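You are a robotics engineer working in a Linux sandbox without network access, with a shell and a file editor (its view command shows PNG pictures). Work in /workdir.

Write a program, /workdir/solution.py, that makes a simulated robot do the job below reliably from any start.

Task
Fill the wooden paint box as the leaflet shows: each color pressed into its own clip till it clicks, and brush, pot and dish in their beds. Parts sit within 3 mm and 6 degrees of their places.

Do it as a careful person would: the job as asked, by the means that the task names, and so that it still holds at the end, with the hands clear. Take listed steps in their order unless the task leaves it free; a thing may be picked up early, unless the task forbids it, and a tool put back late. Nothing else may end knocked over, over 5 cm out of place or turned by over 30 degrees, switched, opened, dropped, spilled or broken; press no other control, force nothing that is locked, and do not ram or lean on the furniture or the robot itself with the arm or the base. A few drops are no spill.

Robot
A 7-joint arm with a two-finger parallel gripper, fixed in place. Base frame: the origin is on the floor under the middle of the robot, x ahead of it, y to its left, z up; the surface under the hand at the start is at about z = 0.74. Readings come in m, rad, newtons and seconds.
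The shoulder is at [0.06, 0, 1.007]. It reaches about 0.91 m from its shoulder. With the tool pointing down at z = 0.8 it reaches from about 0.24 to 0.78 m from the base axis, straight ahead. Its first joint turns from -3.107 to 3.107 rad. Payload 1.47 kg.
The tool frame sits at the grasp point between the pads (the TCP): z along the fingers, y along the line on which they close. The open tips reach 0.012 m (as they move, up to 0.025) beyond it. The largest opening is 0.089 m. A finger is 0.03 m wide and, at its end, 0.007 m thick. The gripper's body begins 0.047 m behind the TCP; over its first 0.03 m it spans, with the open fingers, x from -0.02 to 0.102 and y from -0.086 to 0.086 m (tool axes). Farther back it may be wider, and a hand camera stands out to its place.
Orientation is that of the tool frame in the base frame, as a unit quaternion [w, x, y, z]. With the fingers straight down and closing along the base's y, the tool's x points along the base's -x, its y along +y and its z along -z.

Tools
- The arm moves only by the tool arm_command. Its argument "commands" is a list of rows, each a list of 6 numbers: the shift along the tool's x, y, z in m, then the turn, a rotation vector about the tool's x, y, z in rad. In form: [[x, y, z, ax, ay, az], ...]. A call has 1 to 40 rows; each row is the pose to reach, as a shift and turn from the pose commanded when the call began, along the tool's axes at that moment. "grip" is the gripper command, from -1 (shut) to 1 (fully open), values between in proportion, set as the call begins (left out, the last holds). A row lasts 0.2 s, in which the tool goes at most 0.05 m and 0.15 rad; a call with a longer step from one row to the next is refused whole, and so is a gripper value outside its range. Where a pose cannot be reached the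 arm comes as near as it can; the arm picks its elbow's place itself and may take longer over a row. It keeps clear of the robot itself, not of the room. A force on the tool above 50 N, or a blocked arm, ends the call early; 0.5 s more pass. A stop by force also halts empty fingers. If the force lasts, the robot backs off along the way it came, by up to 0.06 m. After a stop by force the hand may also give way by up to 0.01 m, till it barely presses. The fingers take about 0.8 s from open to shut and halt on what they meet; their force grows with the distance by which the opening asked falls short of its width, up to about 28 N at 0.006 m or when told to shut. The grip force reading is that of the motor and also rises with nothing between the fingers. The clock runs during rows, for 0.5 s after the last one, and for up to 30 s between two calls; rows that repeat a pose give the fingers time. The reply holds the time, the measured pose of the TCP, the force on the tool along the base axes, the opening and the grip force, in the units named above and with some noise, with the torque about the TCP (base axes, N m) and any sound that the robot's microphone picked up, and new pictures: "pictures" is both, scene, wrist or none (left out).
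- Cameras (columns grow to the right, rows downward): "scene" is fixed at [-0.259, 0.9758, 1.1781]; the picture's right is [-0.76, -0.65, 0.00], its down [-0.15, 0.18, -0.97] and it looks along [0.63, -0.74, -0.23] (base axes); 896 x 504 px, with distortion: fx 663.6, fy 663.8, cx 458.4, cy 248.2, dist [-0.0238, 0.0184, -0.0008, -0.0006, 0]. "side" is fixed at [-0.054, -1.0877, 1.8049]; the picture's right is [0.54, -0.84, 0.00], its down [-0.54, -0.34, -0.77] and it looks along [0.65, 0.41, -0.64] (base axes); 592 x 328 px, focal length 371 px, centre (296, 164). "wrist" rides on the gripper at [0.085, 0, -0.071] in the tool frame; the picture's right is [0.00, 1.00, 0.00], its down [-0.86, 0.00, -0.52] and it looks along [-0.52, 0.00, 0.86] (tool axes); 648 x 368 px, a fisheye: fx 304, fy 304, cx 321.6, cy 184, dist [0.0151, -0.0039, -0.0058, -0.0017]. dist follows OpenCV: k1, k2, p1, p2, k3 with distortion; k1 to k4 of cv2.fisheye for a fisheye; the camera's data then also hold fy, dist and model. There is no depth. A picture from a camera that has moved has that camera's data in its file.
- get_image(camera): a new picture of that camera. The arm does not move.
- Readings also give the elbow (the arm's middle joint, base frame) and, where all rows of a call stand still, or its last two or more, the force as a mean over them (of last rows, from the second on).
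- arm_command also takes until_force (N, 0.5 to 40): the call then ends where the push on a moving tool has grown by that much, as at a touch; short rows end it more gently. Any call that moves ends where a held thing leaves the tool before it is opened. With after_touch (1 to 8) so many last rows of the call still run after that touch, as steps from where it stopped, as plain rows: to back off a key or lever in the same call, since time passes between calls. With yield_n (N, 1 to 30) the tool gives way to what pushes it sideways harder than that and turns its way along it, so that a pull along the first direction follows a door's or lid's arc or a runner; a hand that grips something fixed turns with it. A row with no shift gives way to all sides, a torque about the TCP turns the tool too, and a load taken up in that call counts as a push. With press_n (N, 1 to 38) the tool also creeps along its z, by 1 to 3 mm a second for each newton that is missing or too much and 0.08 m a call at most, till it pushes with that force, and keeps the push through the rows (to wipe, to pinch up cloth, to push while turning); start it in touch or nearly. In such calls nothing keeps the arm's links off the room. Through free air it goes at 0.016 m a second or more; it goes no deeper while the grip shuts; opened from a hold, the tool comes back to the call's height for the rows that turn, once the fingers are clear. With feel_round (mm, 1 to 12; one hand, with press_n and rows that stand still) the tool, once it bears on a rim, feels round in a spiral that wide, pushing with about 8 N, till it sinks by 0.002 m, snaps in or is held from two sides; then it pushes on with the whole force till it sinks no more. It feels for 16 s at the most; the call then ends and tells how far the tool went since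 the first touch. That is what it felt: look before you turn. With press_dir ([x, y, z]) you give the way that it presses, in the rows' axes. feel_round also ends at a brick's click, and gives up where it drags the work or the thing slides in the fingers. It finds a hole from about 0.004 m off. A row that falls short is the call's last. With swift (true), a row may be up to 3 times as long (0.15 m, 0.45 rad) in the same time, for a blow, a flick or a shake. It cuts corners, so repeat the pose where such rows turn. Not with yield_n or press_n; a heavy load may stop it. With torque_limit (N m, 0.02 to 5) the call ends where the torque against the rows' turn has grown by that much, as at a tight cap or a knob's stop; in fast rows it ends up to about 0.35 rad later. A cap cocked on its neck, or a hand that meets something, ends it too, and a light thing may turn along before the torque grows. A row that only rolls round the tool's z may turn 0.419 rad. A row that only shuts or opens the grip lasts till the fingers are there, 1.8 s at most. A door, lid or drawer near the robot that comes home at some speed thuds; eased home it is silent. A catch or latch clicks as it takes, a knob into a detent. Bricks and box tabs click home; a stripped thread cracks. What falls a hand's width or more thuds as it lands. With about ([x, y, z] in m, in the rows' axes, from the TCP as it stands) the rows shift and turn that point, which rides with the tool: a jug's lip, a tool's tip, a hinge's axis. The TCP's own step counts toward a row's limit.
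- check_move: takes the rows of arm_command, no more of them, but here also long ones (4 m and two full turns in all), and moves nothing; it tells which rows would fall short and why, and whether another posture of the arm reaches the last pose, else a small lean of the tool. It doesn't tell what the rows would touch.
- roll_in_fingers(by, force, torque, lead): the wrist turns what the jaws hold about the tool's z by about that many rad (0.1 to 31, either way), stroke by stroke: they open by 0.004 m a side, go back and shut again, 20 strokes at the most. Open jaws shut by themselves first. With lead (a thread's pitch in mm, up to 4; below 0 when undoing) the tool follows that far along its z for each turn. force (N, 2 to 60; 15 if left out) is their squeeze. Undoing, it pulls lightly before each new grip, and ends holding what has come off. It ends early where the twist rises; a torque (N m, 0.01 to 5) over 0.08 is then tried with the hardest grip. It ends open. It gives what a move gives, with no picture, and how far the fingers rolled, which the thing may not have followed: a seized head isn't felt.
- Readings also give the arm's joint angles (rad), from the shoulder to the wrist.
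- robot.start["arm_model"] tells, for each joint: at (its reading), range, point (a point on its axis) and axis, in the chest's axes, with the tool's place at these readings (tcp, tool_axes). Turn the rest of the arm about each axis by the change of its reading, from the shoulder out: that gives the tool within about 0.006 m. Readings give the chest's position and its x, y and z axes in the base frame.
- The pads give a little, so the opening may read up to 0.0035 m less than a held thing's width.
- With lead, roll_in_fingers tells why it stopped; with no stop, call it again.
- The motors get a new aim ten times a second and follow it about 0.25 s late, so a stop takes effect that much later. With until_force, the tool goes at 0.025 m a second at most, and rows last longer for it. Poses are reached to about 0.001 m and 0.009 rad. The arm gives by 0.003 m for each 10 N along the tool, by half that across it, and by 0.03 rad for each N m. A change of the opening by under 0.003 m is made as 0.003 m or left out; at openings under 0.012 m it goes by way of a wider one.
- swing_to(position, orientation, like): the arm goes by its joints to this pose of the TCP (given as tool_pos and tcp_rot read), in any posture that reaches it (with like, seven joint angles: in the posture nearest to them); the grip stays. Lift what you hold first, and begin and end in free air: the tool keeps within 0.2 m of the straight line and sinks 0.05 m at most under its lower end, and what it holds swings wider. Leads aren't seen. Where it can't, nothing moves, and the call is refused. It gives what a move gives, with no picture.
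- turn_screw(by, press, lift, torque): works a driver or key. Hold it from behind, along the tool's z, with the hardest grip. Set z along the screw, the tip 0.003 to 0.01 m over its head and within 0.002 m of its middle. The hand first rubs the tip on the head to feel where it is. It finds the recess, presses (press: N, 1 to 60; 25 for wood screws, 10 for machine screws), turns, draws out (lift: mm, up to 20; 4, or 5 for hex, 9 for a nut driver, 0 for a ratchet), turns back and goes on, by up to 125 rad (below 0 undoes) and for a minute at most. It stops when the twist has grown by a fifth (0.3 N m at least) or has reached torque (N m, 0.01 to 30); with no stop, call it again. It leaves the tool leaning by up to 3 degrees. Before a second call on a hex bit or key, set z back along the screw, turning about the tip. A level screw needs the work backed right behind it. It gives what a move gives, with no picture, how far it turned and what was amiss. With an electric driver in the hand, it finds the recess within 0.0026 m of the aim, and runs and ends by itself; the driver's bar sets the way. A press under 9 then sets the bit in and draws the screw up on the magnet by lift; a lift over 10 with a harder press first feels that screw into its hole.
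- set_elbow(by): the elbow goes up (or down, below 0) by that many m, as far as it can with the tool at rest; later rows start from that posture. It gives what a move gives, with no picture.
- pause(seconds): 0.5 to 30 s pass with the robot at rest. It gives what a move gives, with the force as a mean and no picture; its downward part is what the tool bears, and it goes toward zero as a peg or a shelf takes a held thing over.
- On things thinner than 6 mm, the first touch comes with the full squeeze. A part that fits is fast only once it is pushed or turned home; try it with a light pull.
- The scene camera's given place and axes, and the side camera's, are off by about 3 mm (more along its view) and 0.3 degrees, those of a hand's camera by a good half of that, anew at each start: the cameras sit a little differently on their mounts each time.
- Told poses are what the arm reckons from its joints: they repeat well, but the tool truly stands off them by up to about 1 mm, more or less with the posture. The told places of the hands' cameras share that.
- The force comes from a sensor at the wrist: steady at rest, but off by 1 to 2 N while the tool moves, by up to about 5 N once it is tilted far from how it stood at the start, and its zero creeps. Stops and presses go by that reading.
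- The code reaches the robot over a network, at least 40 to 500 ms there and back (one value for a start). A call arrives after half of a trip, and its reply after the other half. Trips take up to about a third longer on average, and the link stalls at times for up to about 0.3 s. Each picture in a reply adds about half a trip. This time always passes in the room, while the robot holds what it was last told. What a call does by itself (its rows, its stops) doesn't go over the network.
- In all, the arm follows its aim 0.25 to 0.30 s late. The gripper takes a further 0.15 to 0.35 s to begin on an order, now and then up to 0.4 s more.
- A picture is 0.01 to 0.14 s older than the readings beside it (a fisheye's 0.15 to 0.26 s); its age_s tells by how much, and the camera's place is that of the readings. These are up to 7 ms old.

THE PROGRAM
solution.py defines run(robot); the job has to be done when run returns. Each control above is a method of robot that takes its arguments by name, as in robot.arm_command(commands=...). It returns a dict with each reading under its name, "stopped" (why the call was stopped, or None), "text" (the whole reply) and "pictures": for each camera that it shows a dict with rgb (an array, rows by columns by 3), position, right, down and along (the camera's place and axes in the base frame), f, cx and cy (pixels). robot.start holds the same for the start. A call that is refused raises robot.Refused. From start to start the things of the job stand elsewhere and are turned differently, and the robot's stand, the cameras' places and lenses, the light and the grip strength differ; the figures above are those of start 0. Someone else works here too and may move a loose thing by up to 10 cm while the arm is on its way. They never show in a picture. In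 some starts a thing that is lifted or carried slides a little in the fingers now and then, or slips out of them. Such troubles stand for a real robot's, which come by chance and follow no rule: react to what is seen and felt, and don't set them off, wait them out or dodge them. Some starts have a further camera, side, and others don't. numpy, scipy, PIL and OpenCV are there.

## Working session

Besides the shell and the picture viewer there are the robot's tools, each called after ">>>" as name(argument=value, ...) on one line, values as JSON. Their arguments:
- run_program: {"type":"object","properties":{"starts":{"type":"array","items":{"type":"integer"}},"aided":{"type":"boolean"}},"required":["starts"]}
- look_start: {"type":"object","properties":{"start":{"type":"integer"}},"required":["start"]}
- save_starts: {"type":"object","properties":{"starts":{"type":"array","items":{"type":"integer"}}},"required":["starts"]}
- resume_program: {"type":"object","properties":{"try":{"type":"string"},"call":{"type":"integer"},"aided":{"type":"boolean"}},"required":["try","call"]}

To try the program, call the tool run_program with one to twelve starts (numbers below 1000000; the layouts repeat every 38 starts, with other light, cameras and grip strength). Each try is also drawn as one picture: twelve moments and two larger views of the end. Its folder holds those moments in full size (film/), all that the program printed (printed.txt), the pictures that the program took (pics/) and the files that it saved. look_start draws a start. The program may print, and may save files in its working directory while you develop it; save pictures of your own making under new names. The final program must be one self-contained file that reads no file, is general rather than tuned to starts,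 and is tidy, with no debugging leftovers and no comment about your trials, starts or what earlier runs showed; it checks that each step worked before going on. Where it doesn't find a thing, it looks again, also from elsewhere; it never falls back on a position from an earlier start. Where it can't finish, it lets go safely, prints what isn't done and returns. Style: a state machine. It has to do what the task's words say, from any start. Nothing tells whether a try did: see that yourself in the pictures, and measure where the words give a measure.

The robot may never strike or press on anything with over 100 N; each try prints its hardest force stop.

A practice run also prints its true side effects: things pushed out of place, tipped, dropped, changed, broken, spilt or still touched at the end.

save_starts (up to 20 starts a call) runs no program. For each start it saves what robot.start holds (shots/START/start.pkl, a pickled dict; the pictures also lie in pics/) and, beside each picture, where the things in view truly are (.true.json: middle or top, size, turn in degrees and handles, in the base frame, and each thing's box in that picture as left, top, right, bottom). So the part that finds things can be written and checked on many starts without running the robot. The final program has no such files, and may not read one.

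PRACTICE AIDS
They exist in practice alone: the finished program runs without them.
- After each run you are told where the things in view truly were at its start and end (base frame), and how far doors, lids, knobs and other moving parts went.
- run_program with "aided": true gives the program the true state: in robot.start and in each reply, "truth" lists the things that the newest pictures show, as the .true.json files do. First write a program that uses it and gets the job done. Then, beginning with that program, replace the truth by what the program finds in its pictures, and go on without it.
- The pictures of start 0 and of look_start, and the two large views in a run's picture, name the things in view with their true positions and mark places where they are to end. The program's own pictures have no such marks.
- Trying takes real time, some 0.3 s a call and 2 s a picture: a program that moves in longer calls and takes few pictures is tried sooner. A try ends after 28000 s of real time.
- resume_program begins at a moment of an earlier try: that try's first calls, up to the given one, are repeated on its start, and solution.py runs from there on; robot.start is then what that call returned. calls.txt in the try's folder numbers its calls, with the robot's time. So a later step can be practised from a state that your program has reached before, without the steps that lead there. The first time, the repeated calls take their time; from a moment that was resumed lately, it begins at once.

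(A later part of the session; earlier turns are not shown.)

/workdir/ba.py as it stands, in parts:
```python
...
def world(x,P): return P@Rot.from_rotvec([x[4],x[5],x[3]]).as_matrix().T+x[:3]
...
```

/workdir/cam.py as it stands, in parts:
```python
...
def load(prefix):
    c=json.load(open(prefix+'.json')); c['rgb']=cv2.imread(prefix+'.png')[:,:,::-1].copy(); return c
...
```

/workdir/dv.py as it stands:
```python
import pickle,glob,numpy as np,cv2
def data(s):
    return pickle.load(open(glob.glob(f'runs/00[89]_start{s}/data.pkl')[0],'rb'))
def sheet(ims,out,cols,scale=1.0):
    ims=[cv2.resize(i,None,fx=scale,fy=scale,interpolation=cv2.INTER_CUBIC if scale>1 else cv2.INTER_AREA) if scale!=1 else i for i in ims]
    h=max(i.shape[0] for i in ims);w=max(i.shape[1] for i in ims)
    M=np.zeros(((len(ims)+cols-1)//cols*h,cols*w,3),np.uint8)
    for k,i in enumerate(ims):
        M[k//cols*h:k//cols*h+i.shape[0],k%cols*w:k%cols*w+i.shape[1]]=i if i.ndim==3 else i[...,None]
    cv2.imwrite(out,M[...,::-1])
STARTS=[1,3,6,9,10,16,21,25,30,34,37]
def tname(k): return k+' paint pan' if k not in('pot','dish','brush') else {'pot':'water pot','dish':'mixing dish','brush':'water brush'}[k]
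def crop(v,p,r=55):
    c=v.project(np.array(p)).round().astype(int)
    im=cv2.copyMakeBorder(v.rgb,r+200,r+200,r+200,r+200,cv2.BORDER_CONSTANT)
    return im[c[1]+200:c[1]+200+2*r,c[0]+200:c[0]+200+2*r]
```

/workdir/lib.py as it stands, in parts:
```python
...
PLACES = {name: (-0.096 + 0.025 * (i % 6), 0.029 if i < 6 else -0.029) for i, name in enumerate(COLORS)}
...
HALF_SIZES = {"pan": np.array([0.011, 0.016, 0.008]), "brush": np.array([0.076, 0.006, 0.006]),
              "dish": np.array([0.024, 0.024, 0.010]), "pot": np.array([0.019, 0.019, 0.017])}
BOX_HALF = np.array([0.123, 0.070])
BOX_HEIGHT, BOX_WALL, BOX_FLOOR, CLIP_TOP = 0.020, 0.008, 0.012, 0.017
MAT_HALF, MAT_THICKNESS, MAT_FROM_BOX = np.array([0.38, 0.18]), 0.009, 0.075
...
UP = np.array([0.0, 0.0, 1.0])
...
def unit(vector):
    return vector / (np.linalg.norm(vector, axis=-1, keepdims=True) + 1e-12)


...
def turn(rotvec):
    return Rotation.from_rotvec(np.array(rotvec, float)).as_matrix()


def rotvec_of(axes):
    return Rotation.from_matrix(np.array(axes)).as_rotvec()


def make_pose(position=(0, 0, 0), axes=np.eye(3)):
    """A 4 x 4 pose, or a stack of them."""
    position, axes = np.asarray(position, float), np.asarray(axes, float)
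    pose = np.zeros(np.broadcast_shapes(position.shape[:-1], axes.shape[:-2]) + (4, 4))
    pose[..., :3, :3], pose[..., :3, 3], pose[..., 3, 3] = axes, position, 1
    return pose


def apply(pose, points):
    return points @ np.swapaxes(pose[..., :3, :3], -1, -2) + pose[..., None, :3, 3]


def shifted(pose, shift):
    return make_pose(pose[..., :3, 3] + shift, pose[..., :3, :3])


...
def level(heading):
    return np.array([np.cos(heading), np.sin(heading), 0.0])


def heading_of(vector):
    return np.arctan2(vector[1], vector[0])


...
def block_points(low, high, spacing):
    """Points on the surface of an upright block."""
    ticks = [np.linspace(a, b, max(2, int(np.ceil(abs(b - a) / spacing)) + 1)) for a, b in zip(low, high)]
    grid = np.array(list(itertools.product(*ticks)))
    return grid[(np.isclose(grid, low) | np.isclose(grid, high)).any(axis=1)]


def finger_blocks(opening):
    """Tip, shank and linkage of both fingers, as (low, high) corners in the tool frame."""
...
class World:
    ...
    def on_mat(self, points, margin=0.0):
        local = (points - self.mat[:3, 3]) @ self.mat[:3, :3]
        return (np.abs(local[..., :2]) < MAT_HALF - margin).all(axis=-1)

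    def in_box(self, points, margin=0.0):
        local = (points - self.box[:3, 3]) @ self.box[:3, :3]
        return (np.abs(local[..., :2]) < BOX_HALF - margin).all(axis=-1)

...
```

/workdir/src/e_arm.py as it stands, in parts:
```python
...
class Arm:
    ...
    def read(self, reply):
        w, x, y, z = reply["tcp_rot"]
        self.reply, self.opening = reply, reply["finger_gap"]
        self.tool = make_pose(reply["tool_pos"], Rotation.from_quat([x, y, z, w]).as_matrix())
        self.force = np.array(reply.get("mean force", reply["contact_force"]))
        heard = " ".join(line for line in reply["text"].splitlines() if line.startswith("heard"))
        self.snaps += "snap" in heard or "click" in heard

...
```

View /workdir/v/a.png

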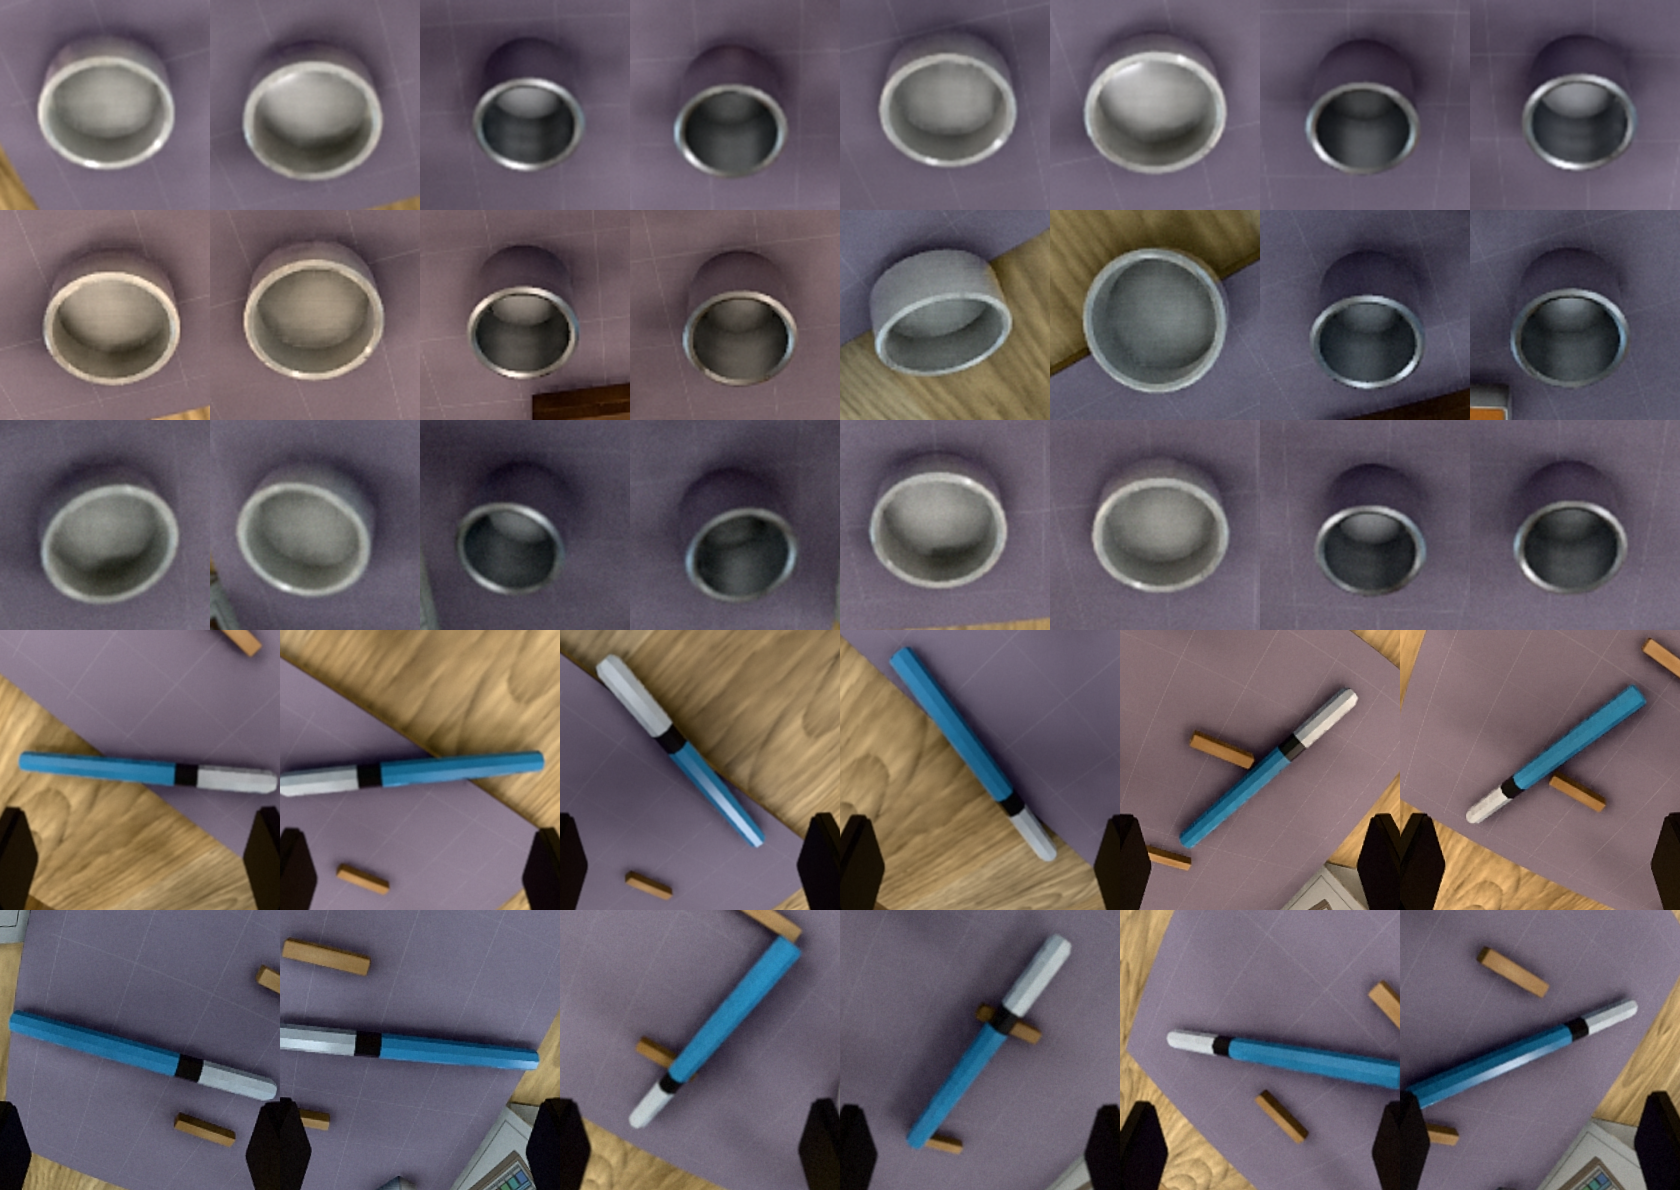

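```bash
cd /workdir && cat > src/b_view.py <<'E'


# ---------------------------------------------------------------- the wrist camera

WHITE, BLUE, PURPLE = np.eye(3)


@dataclass
class Camera:
    """What has been learned about the wrist camera: how it sits on its mount, and its color cast."""
    mount: np.ndarray = field(default_factory=lambda: np.eye(4))
    gains: np.ndarray = field(default_factory=lambda: np.ones(3, np.float32))


class View:
    """A wrist picture with its fisheye model, the tool's pose and a mask of what the fingers leave free."""

    def __init__(self, picture, tool, opening, camera):
        self.tool, self.camera = tool, camera
        self.focal = np.array([picture["f"], picture.get("fy", picture["f"])])
        self.centre = np.array([picture["cx"], picture["cy"]])
        self.bend = np.r_[picture["dist"][::-1], 1]
        told_axes = Rotation.from_matrix(np.column_stack([picture[k] for k in ("right", "down", "along")]))
        self.told = make_pose(picture["position"], told_axes.as_matrix())
        self.image = cv2.GaussianBlur(picture["rgb"].astype(np.float32), (0, 0), 0.7)
        self.free = self.free_pixels(opening)

    @property
    def pose(self):
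        return self.told @ self.camera.mount

    @property
    def position(self):
        return self.pose[:3, 3]

    def project(self, points):
        pose = self.pose
        local = (points - pose[:3, 3]) @ pose[:3, :3]
        radius = np.hypot(local[..., 0], local[..., 1]) + 1e-12
        angle = np.arctan2(radius, local[..., 2])
        bent = angle * np.polyval(self.bend, np.minimum(angle, 1.3) ** 2)
        return self.centre + self.focal * local[..., :2] * (bent / radius)[..., None]

    def free_pixels(self, opening):
        rows, columns = np.indices(self.image.shape[:2])
        free = (np.hypot(columns - self.centre[0], rows - self.centre[1]) < 1.02 * self.focal[0]).astype(np.uint8)
        free[:2] = free[-2:] = free[:, :2] = free[:, -2:] = 0
        for low, high in finger_blocks(opening):
            outline = self.project(apply(self.tool, block_points(low, high, 0.02)))
            cv2.fillConvexPoly(free, cv2.convexHull(outline.round().astype(np.int32)), 0)
        return cv2.erode(free, np.ones((3, 3), np.uint8))

    def sees(self, pixels):
        return read_at(self.free, pixels, cv2.INTER_NEAREST) > 0

    def colors(self, pixels):
        return read_at(self.image, pixels) * self.camera.gains

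    def trace(self, pose, outline):
        """The samples of an outline that face the camera, their pixels, and their normals, as long as they look."""
        eye = (self.position - pose[:3, 3]) @ pose[:3, :3] - outline[:, 0]
        own, beyond = np.sum(outline[:, 2:4] * eye[:, None], axis=-1).T
        samples = outline[(own > 0) & (beyond <= 0)]
        pixels = self.project(apply(pose, samples[:, 0]))
        steps = self.project(apply(pose, samples[:, 0] + samples[:, 1])) - pixels
        return samples, pixels, steps[:, ::-1] * (1, -1)

    def steps_across(self, pixels, normals, cues, width=1.2):
        """How much each cue rises across these pixels, and how bright it is there."""
        ahead, behind = (self.colors(pixels + side * width * unit(normals)) for side in (1, -1))
        return np.sum((cues_of(ahead) - cues_of(behind)) * cues, axis=-1), (ahead + behind) @ np.full(3, 1 / 6) + 20


def cues_of(colors):
    """How white, how blue and how purple these colors are."""
    red, green, blue = np.moveaxis(colors, -1, 0)
    return np.stack([np.minimum(np.minimum(red, green), blue), blue - red, blue - green], axis=-1)


def read_at(image, pixels, method=cv2.INTER_LINEAR):
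    """The image's values at any array of (column, row) places; zero outside it."""
    flat = pixels.reshape(-1, 2)
    padded = np.zeros((len(flat) // 256 + 1, 256, 2), np.float32)
    padded.reshape(-1, 2)[:len(flat)] = flat
    values = cv2.remap(image, padded, None, method).reshape((-1,) + image.shape[2:])
    return values[:len(flat)].reshape(pixels.shape[:-1] + image.shape[2:])
E
cat > src/c_outline.py <<'E'


# ---------------------------------------------------------------- outlines, and fitting them to pictures
# An outline is an array of samples: point, step along the edge, normal of the edge's own face, normal of the
# face beyond it, and the cue that is stronger on the own face. A sample shows where only its own face is seen.

def edge(start, end, own, beyond, cue, spacing=0.004):
    count = max(1, round(np.linalg.norm(end - start) / spacing))
    points = start + (np.arange(count)[:, None] + 0.5) / count * (end - start)
    return np.stack(np.broadcast_arrays(points, (end - start) / count, own, beyond, cue), axis=1)


def rectangle(half, height):
    return np.array([[x * half[0], y * half[1], height] for x, y in ((1, 1), (-1, 1), (-1, -1), (1, -1))])


def circle(radius, height, count=32, middle=(0, 0)):
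    return np.array([radius * level(2 * np.pi * (k + 0.5) / count) for k in range(count)]) + (*middle, height)


def sides(corners):
    """Start, end and outward normal of each side of a level polygon."""
    ends = np.roll(corners, -1, axis=0)
    return list(zip(corners, ends, unit(np.cross(ends - corners, UP))))


def patch(corners, cue, spacing=0.004):
    """The border of a region on a top face."""
    return np.vstack([edge(a, b, UP, -UP, cue, spacing) for a, b, _ in sides(corners)])


def prism(corners, depth, cue):
    """The silhouette of a solid that reaches down from this top face."""
    walls, down, edges = sides(corners), -depth * UP, []
    for (_, _, before), (a, b, wall) in zip(walls[-1:] + walls, walls):
        for start, end, left, right in ((a, b, UP, wall), (a + down, b + down, wall, -UP), (a + down, a, before, wall)):
            edges += [edge(start, end, left, right, cue), edge(end, start, right, left, cue)]
    return np.vstack(edges)


def rim(radius, height, width, middle=(0, 0)):
    return np.vstack([patch(circle(radius, height, middle=middle), WHITE),
                      patch(circle(radius - width, height, middle=middle), -WHITE)])


def brush_outline():
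    length, radius = HALF_SIZES["brush"][0], 0.0062
    body = prism(circle(radius, length, 16), 2 * length, WHITE)
    body[body[:, 0, 2] < BRUSH_BAND[1], 4] = -WHITE
    body[body[:, 0, 2] < BRUSH_BAND[0], 4] = BLUE
    band = [edge(a, b, wall, -wall, cue) for place, cue in zip(BRUSH_BAND, (-BLUE, WHITE))
            for a, b, wall in sides(circle(radius, place, 16))]
    outline = np.vstack([body] + band)
    outline[:, :4] = outline[:, :4] @ turn((0, np.pi / 2, 0)).T
    return outline


def box_outline():
    inner = BOX_HALF - BOX_WALL
    return np.vstack([edge(a, b, UP, out, -WHITE) for a, b, out in sides(rectangle(BOX_HALF, BOX_HEIGHT))]
                     + [edge(b, a, UP, -out, -WHITE) for a, b, out in sides(rectangle(inner, BOX_HEIGHT))]
                     + [edge(b, a, -out, out, -WHITE) for a, b, out in sides(rectangle(inner, BOX_FLOOR))])


OUTLINES = {"blank": prism(rectangle(PAN_LOOK, PAN_LOOK[2]), 2 * PAN_LOOK[2], WHITE),
            "dish": rim(0.024, 0.010, 0.003), "pot": rim(0.019, 0.017, 0.0025), "brush": brush_outline(),
            "box": box_outline(), "mat": patch(rectangle(MAT_HALF, 0), PURPLE, 0.015),
            "beds": np.vstack([rim(0.027, 0.018, 0.002, PLACES["dish"]), rim(0.022, 0.018, 0.002, PLACES["pot"])])}
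OUTLINES["pan"] = np.vstack([OUTLINES["blank"], patch(rectangle(PAINT_HALF, PAINT_HALF[2]), -WHITE)])


def support(views, pose, outline, shifts=np.zeros((1, 3)), width=1.2):
    """For each shift of the pose: the length of outline that the pictures confirm, and the length in view (pixels)."""
    confirmed, shown = np.zeros((2, len(shifts)))
    for view in views:
        samples, pixels, normals = view.trace(pose, outline)
        pixels = pixels + (view.project(pose[:3, 3] + shifts) - view.project(pose[:3, 3]))[:, None]
        rise, brightness = view.steps_across(pixels, normals, samples[:, 4], width)
        lengths = view.sees(pixels) * np.linalg.norm(normals, axis=1)
        confirmed += np.sum(lengths * np.tanh(rise / brightness / 0.1), axis=1)
        shown += lengths.sum(axis=1)
    return confirmed, shown


def merit(confirmed, shown):
    return confirmed - 0.35 * shown


def edge_offsets(view, samples, pixels, normals, reach):
    """How far along its normal the picture's edge lies from each sample, and how much that is to be trusted."""
    ticks = np.arange(-reach - 0.5, reach + 0.6, 0.5)
    across = unit(normals)
    lines = pixels + ticks[:, None, None] * across
    strips = lines + np.array([-0.3, 0, 0.3])[:, None, None, None] * normals[:, ::-1] * (1, -1)
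    rise, brightness = (value.mean(axis=0) for value in view.steps_across(strips, normals, samples[:, 4], 0.75))
    peaks = (rise[1:-1] >= rise[:-2]) & (rise[1:-1] > rise[2:])
    best = 1 + np.argmax(peaks * rise[1:-1] / (1 + (ticks[1:-1, None] / reach) ** 2), axis=0)
    each = np.arange(len(pixels))
    before, top, after = (rise[best + k, each] for k in (-1, 0, 1))
    offsets = ticks[best] + 0.25 * np.clip((after - before) / np.maximum(2 * top - before - after, 1e-6), -1, 1)
    trust = np.tanh(np.maximum(top, 0) / brightness[best, each] / 0.08) ** 2 * peaks[best - 1, each]
    return offsets, trust * view.sees(lines[best, each]) * view.sees(pixels)


def adjust(place, spreads, views, outline, reaches):
    """Finds the values, each within about its spread of zero, for which place(values, view) fits the pictures."""
    spreads = np.asarray(spreads, float)
    values, nudges = np.zeros(len(spreads)), np.eye(len(spreads)) * 0.01
    for reach in reaches:
        found = []
        for view in views:
            samples, pixels, normals = view.trace(place(values * spreads, view), outline)
            poses = np.array([place((values + nudge) * spreads, view) for nudge in nudges])
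            slopes = np.sum((view.project(apply(poses, samples[:, 0])) - pixels) * unit(normals), axis=-1).T / 0.01
            found.append((slopes, *edge_offsets(view, samples, pixels, normals, reach)))
        slopes, offsets, trust = (np.concatenate(part) for part in zip(*found))
        step = np.zeros(len(spreads))
        for tolerance in np.geomspace(reach, 0.25 * reach, 6):
            weighted = slopes.T * trust / (1 + ((offsets - slopes @ step) / tolerance) ** 2)
            step = np.linalg.solve(weighted @ slopes + np.eye(len(spreads)), weighted @ offsets - values)
        values += step
    return values * spreads


def nudged(pose, values):
    return make_pose(pose[:3, 3] + values[:3], turn(values[3:6]) @ pose[:3, :3])


FREE = (0.01, 0.01, 0.01, 0.3, 0.3, 0.3)
FLAT = (0.01, 0.01, 0, 0, 0, 0.3)


def refine(views, pose, outline, spreads, reaches=(4, 3, 2, 2)):
    return nudged(pose, adjust(lambda values, view: nudged(pose, values), spreads, views, outline, reaches))


def quality(views, pose, outline):
    """The share of an outline that the pictures confirm."""
    confirmed, shown = support(views, pose, outline)
    return confirmed[0] / (shown[0] + 30)
E
python - <<'E'
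import re
s=open('/workdir/src/a_head.py').read()
s=s.replace('''BOX_HALF = np''','''PAN_LOOK, PAINT_HALF = np.array([0.0107, 0.0157, 0.0077]), np.array([0.0095, 0.0145, 0.0075])
BRUSH_BAND = (0.016, 0.028)
BOX_HALF = np''')
open('/workdir/src/a_head.py','w').write(s)
E
cat > src/d2_sight.py <<'E'


# ---------------------------------------------------------------- finding the box and the mat

def overhead_grid(frame, half, step):
    """A level grid of points round a frame's origin, with rows along its x axis."""
    xs, ys = (np.arange(-round(size / step), round(size / step) + 1) * step for size in half)
    return apply(frame, np.stack(np.broadcast_arrays(*np.meshgrid(xs, ys), 0.0), axis=-1))


def match_rectangle(views, height, cue, half, border):
    """The level rectangle inside which a cue stands out most against its border, with its y axis pointing away."""
    step = 0.004
    grid = overhead_grid(make_pose((0.55, 0, height)), (0.5, 0.85), step)
    pixels = [view.project(grid) for view in views]
    seen = np.array([view.sees(place) for view, place in zip(views, pixels)])
    colors = np.array([view.colors(place) for view, place in zip(views, pixels)])
    strength = np.sum(seen * (cues_of(colors) @ cue), axis=0) / np.maximum(seen.sum(axis=0), 1)
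    strength = np.where(seen.any(axis=0), strength, strength[seen.any(axis=0)].mean())
    best = (-np.inf, None)
    for heading in np.radians(np.arange(-180, 0, 3)):
        local = np.abs(overhead_grid(make_pose(axes=turn(-heading * UP)), [np.hypot(*half) + 2 * border] * 2, step))
        beyond = (local[..., :2] - half).max(axis=-1)
        inside, outside = beyond < 0, (beyond >= 0) & (beyond < border)
        response = cv2.filter2D(strength, -1, inside / inside.sum() - outside / outside.sum())
        if response.max() > best[0]:
            best = (response.max(), make_pose(grid.reshape(-1, 3)[response.argmax()], turn(heading * UP)))
    return best[1]


def find_box(view, mat_height):
    """The box's pose from one picture, or None."""
    box = match_rectangle([view], mat_height + CLIP_TOP, WHITE, BOX_HALF - BOX_WALL, BOX_WALL)
    box = refine([view], shifted(box, -CLIP_TOP * UP), OUTLINES["box"], FLAT, (8, 5, 3, 2))
    if quality([view], box, OUTLINES["box"]) < 0.5:
        return None
    return max((box, box @ make_pose(axes=turn(np.pi * UP))), key=lambda pose: quality([view], pose, OUTLINES["beds"]))


def find_mat(views, mat_height):
    mat = match_rectangle(views, mat_height, PURPLE, MAT_HALF, 0.03)
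    return refine(views, mat, OUTLINES["mat"], FLAT, (10, 6, 3))


def balance(view, box):
    """Sets the camera's gains so that the floor of the box looks white."""
    pixels = view.project(overhead_grid(shifted(box, BOX_FLOOR * UP), BOX_HALF - 0.015, 0.004))
    white = np.median(view.colors(pixels)[view.sees(pixels)], axis=0)
    view.camera.gains = view.camera.gains * white.mean() / white


def calibrate(views, box):
    """Corrects the camera's mount so that all views agree on a box whose height is known. Returns the box."""
    def place(values, view):
        return view.pose @ np.linalg.inv(nudged(np.eye(4), values[6:])) @ np.linalg.inv(view.pose) @ nudged(box, values)

    values = adjust(place, FLAT + (0.002,) * 3 + (0.004,) * 3, views, OUTLINES["box"], (10, 6, 3, 2, 2))
    views[0].camera.mount = views[0].camera.mount @ nudged(np.eye(4), values[6:])
    return nudged(box, values)
E
cat > mk.sh <<'E'
cd /workdir; cat src/a_head.py src/b_view.py src/c_outline.py src/d_world.py src/d2_sight.py $(ls src/d3*.py src/d4*.py 2>/dev/null) > lib.py
E
sh mk.sh; cat > t_box.py <<'E'
from dv import *
from lib import *
import time
def setup(s,verbose=False):
    D=data(s); cam=Camera()
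    V=[View(d['picture'],d['tool'],d['opening'],cam) for d in D]
    t=time.time()
    box=find_box(V[1],0.749); q0=quality([V[1]],box,OUTLINES['box'])
    bq=[quality([V[1]],p,OUTLINES['beds']) for p in (box, box @ make_pose(axes=turn(np.pi * UP)))]
    balance(V[1],box)
    bv=[v for v,d in zip(V,D) if d['tag']=='box']
    box=calibrate(bv,box)
    sv=[v for v,d in zip(V,D) if d['tag']=='survey']
    t1=time.time()
    mat=find_mat(sv,0.749)
    if verbose:
        tb=np.array(D[1]['truth']['wooden paint box']['centre'])
        ind=np.array([refine([v],box,OUTLINES['box'],FLAT)[:2,3]-box[:2,3] for v in bv+[V[1]]])*1e3
        print(s,round(q0,2),np.round(bq,2),np.round((box[:2,3]-tb[:2])*1e3,1),round(np.degrees(heading_of(box[:3,0])),2),'mount',np.round(cam.mount[:3,3]*1e3,1),np.round(np.degrees(rotvec_of(cam.mount[:3,:3])),2),'ind',np.abs(ind).max(1).round(2),
          'q',np.round([quality([v],box,OUTLINES['box']) for v in bv],2),'mat',np.round((mat[:2,3]-tb[:2])*1e3,1),round(np.degrees(heading_of(mat[:3,0])),1),round(quality(sv,mat,OUTLINES['mat']),2),round(t1-t,1),round(time.time()-t1,1))
    return D,V,cam,World(box,mat)
if __name__=='__main__':
    C={}
    for s in STARTS:
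        D,V,cam,W=setup(s,True); C[s]=(cam.mount,cam.gains,W.box,W.mat)
    pickle.dump(C,open('v/cal.pkl','wb'))
E
python t_box.py
```

```text
1 0.75 [ 0.13 -0.02] [-1.7 -1.7] -89.96 mount [ 0.2  0.2 -3.9] [-0.    0.06  0.01] ind [0.28 0.05 0.15 0.18 0.51] q [0.96 0.89 0.92 0.93] mat [72.7 -1.6] -90.0 0.85 0.4 0.8
3 0.76 [ 0.34 -0.03] [-1.4 -0.9] -89.87 mount [-0.6  1.8 -1.2] [-0.08  0.21  0.04] ind [0.12 0.11 0.06 0.08 0.7 ] q [0.95 0.9  0.95 0.93] mat [73.3 -1.2] -89.9 0.83 0.4 0.7
6 0.78 [ 0.3  -0.03] [ 0.5 -0.1] -89.72 mount [ 1.2  0.8 -2.2] [-0.02  0.31 -0.19] ind [0.1  0.2  0.1  0.27 0.42] q [0.91 0.88 0.87 0.9 ] mat [75.  -0.9] -90.0 0.81 0.4 0.8
9 0.81 [ 0.24 -0.06] [-1.  -0.5] -89.76 mount [-0.1  1.  -1.7] [ 0.04  0.52 -0.17] ind [0.27 0.08 0.04 0.13 1.35] q [0.94 0.9  0.88 0.92] mat [74.2 -0.5] -89.9 0.84 0.5 0.7
10 0.82 [ 0.26 -0.05] [ 0.7 -1.4] -89.96 mount [-0.5  1.3 -2.5] [-0.06  0.09 -0.04] ind [0.04 0.06 0.01 0.04 0.34] q [0.89 0.88 0.93 0.9 ] mat [75.7 -1.1] -90.0 0.83 0.4 0.7
16 0.61 [0.02 0.02] [-2.1  0.7] -89.68 mount [-0.1  0.2  3.3] [ 0.02  0.26 -0.24] ind [0.08 0.11 0.02 0.14 0.51] q [0.96 0.91 0.86 0.94] mat [72.4  0.8] -89.8 0.82 0.4 0.8
21 0.78 [ 0.07 -0.02] [ 0.8 -1.3] -89.94 mount [ 1.6 -1.7 -2.2] [-0.07  0.03  0.02] ind [0.12 0.03 0.06 0.2  0.67] q [0.91 0.89 0.88 0.87] mat [75.2 -0.5] -89.9 0.87 0.4 0.8
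25 0.72 [-0.03 -0.04] [-2.2  0.9] 90.29 mount [-0.2  1.  -4.8] [-0.02  0.11 -0.18] ind [0.07 0.18 0.05 0.23 0.97] q [0.95 0.92 0.86 0.93] mat [72.2  0.8] -89.9 0.84 0.4 0.8
30 0.61 [0.1  0.03] [-0.6  2. ] -89.85 mount [0.4 0.6 1.3] [-0.02  0.17 -0.04] ind [0.07 0.01 0.02 0.11 0.55] q [0.91 0.85 0.85 0.9 ] mat [74.   1.7] -89.9 0.87 0.4 0.7
34 0.6 [ 0.18 -0.04] [ 1.5 -0.6] -89.57 mount [ 3.   0.5 -4.2] [-0.11 -0.   -0.32] ind [0.37 0.23 0.07 0.06 0.97] q [0.94 0.88 0.84 0.85] mat [75.9  0. ] -89.8 0.77 0.4 0.8
37 0.74 [ 0.28 -0.05] [1.7 0.9] -89.97 mount [-0.7 -0.5 -0.5] [-0.04  0.21  0.02] ind [0.32 0.04 0.15 0.36 0.28] q [0.94 0.89 0.88 0.92] mat [76.4  0.8] -90.0 0.88 0.5 0.8
```

```bash
cd /workdir && python - <<'E'
s=open('src/d2_sight.py').read()
a=s.index('    if quality([view], box, OUTLINES["box"]) < 0.5'); b=s.index('def find_mat')
s=s[:a]+'    return box if quality([view], box, OUTLINES["box"]) > 0.45 else None\n\n\n'+s[b:]
open('src/d2_sight.py','w').write(s)
s=open('src/c_outline.py').read()
a=s.index(',\n            "beds"'); b=s.index('\nOUTLINES["pan"]')
s=s[:a]+'}'+s[b:]
s=s.replace('def rim(radius, height, width, middle=(0, 0)):\n    return np.vstack([patch(circle(radius, height, middle=middle), WHITE),\n                      patch(circle(radius - width, height, middle=middle), -WHITE)])','def rim(radius, height, width):\n    return np.vstack([patch(circle(radius, height), WHITE), patch(circle(radius - width, height), -WHITE)])')
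s=s.replace('def circle(radius, height, count=32, middle=(0, 0)):\n    return np.array([radius * level(2 * np.pi * (k + 0.5) / count) for k in range(count)]) + (*middle, height)','def circle(radius, height, count=32):\n    return np.array([radius * level(2 * np.pi * (k + 0.5) / count) for k in range(count)]) + height * UP')
open('src/c_outline.py','w').write(s)
E
cat > src/d3_things.py <<'E'


# ---------------------------------------------------------------- finding the loose things

def chroma(colors):
    logs = np.log(colors + 12)
    return logs[..., (0, 2)] - logs[..., 1:2]


def oddness(views, world, grid):
    """For each point of a level grid, how unlike the mat and the table it looks in the views that show it best."""
    total, weights = np.zeros((2,) + grid.shape[:2])
    surfaces = (world.on_mat(grid, 0.01) & ~world.in_box(grid, -0.01), ~world.on_mat(grid, -0.01))
    for view in views:
        pixels = view.project(grid)
        steepness = unit(view.position - grid)[..., 2]
        seen = view.sees(pixels) & (steepness > 0.6)
        tints = chroma(cv2.GaussianBlur(view.colors(pixels), (0, 0), 1.0))
        unlike = np.full(grid.shape[:2], 8.0)
        for surface in surfaces:
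            plain = tints[seen & surface]
            if len(plain) > 300:
                usual = np.median(plain, axis=0)
                distances = np.linalg.norm(plain - usual, axis=1)
                scatter = np.cov(plain[distances < np.percentile(distances, 85)].T) + np.eye(2) * 0.015 ** 2
                unlike = np.minimum(unlike, np.linalg.norm((tints - usual) @ np.linalg.cholesky(np.linalg.inv(scatter)), axis=-1))
        total += seen * steepness ** 10 * unlike
        weights += seen * steepness ** 10
    return total / (weights + 1e-9)
E
sh mk.sh; python t_box.py >/dev/null; cat >> dv.py <<'E'
def calibrated(s):
    import lib
    D=data(s); m,g,box,mat=pickle.load(open('v/cal.pkl','rb'))[s]
    cam=lib.Camera(m,g)
    return D,[lib.View(d['picture'],d['tool'],d['opening'],cam) for d in D],lib.World(box,mat)
E
python -c "
from dv import *
from lib import *
ims=[]
for s in [1,10,16,21,25,34]:
    D,V,W=calibrated(s)
    sv=[v for v,d in zip(V,D) if d['tag']=='survey']
    g=overhead_grid(W.mat@make_pose((0,-0.12,0.011)),(0.53,0.3),0.002)
    o=oddness(sv,W,g)
    ims.append(cv2.applyColorMap((o[::-1]*31).astype(np.uint8),cv2.COLORMAP_INFERNO)[...,::-1])
sheet(ims,'v/a.png',2,1.6)"
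```

```text
Traceback (most recent call last):
  File "/workdir/t_box.py", line 25, in <module>
    D,V,cam,W=setup(s,True); C[s]=(cam.mount,cam.gains,W.box,W.mat)
              ~~~~~^^^^^^^^
  File "/workdir/t_box.py", line 9, in setup
    bq=[quality([V[1]],p,OUTLINES['beds']) for p in (box, box @ make_pose(axes=turn(np.pi * UP)))]
                         ~~~~~~~~^^^^^^^^
KeyError: 'beds'
```

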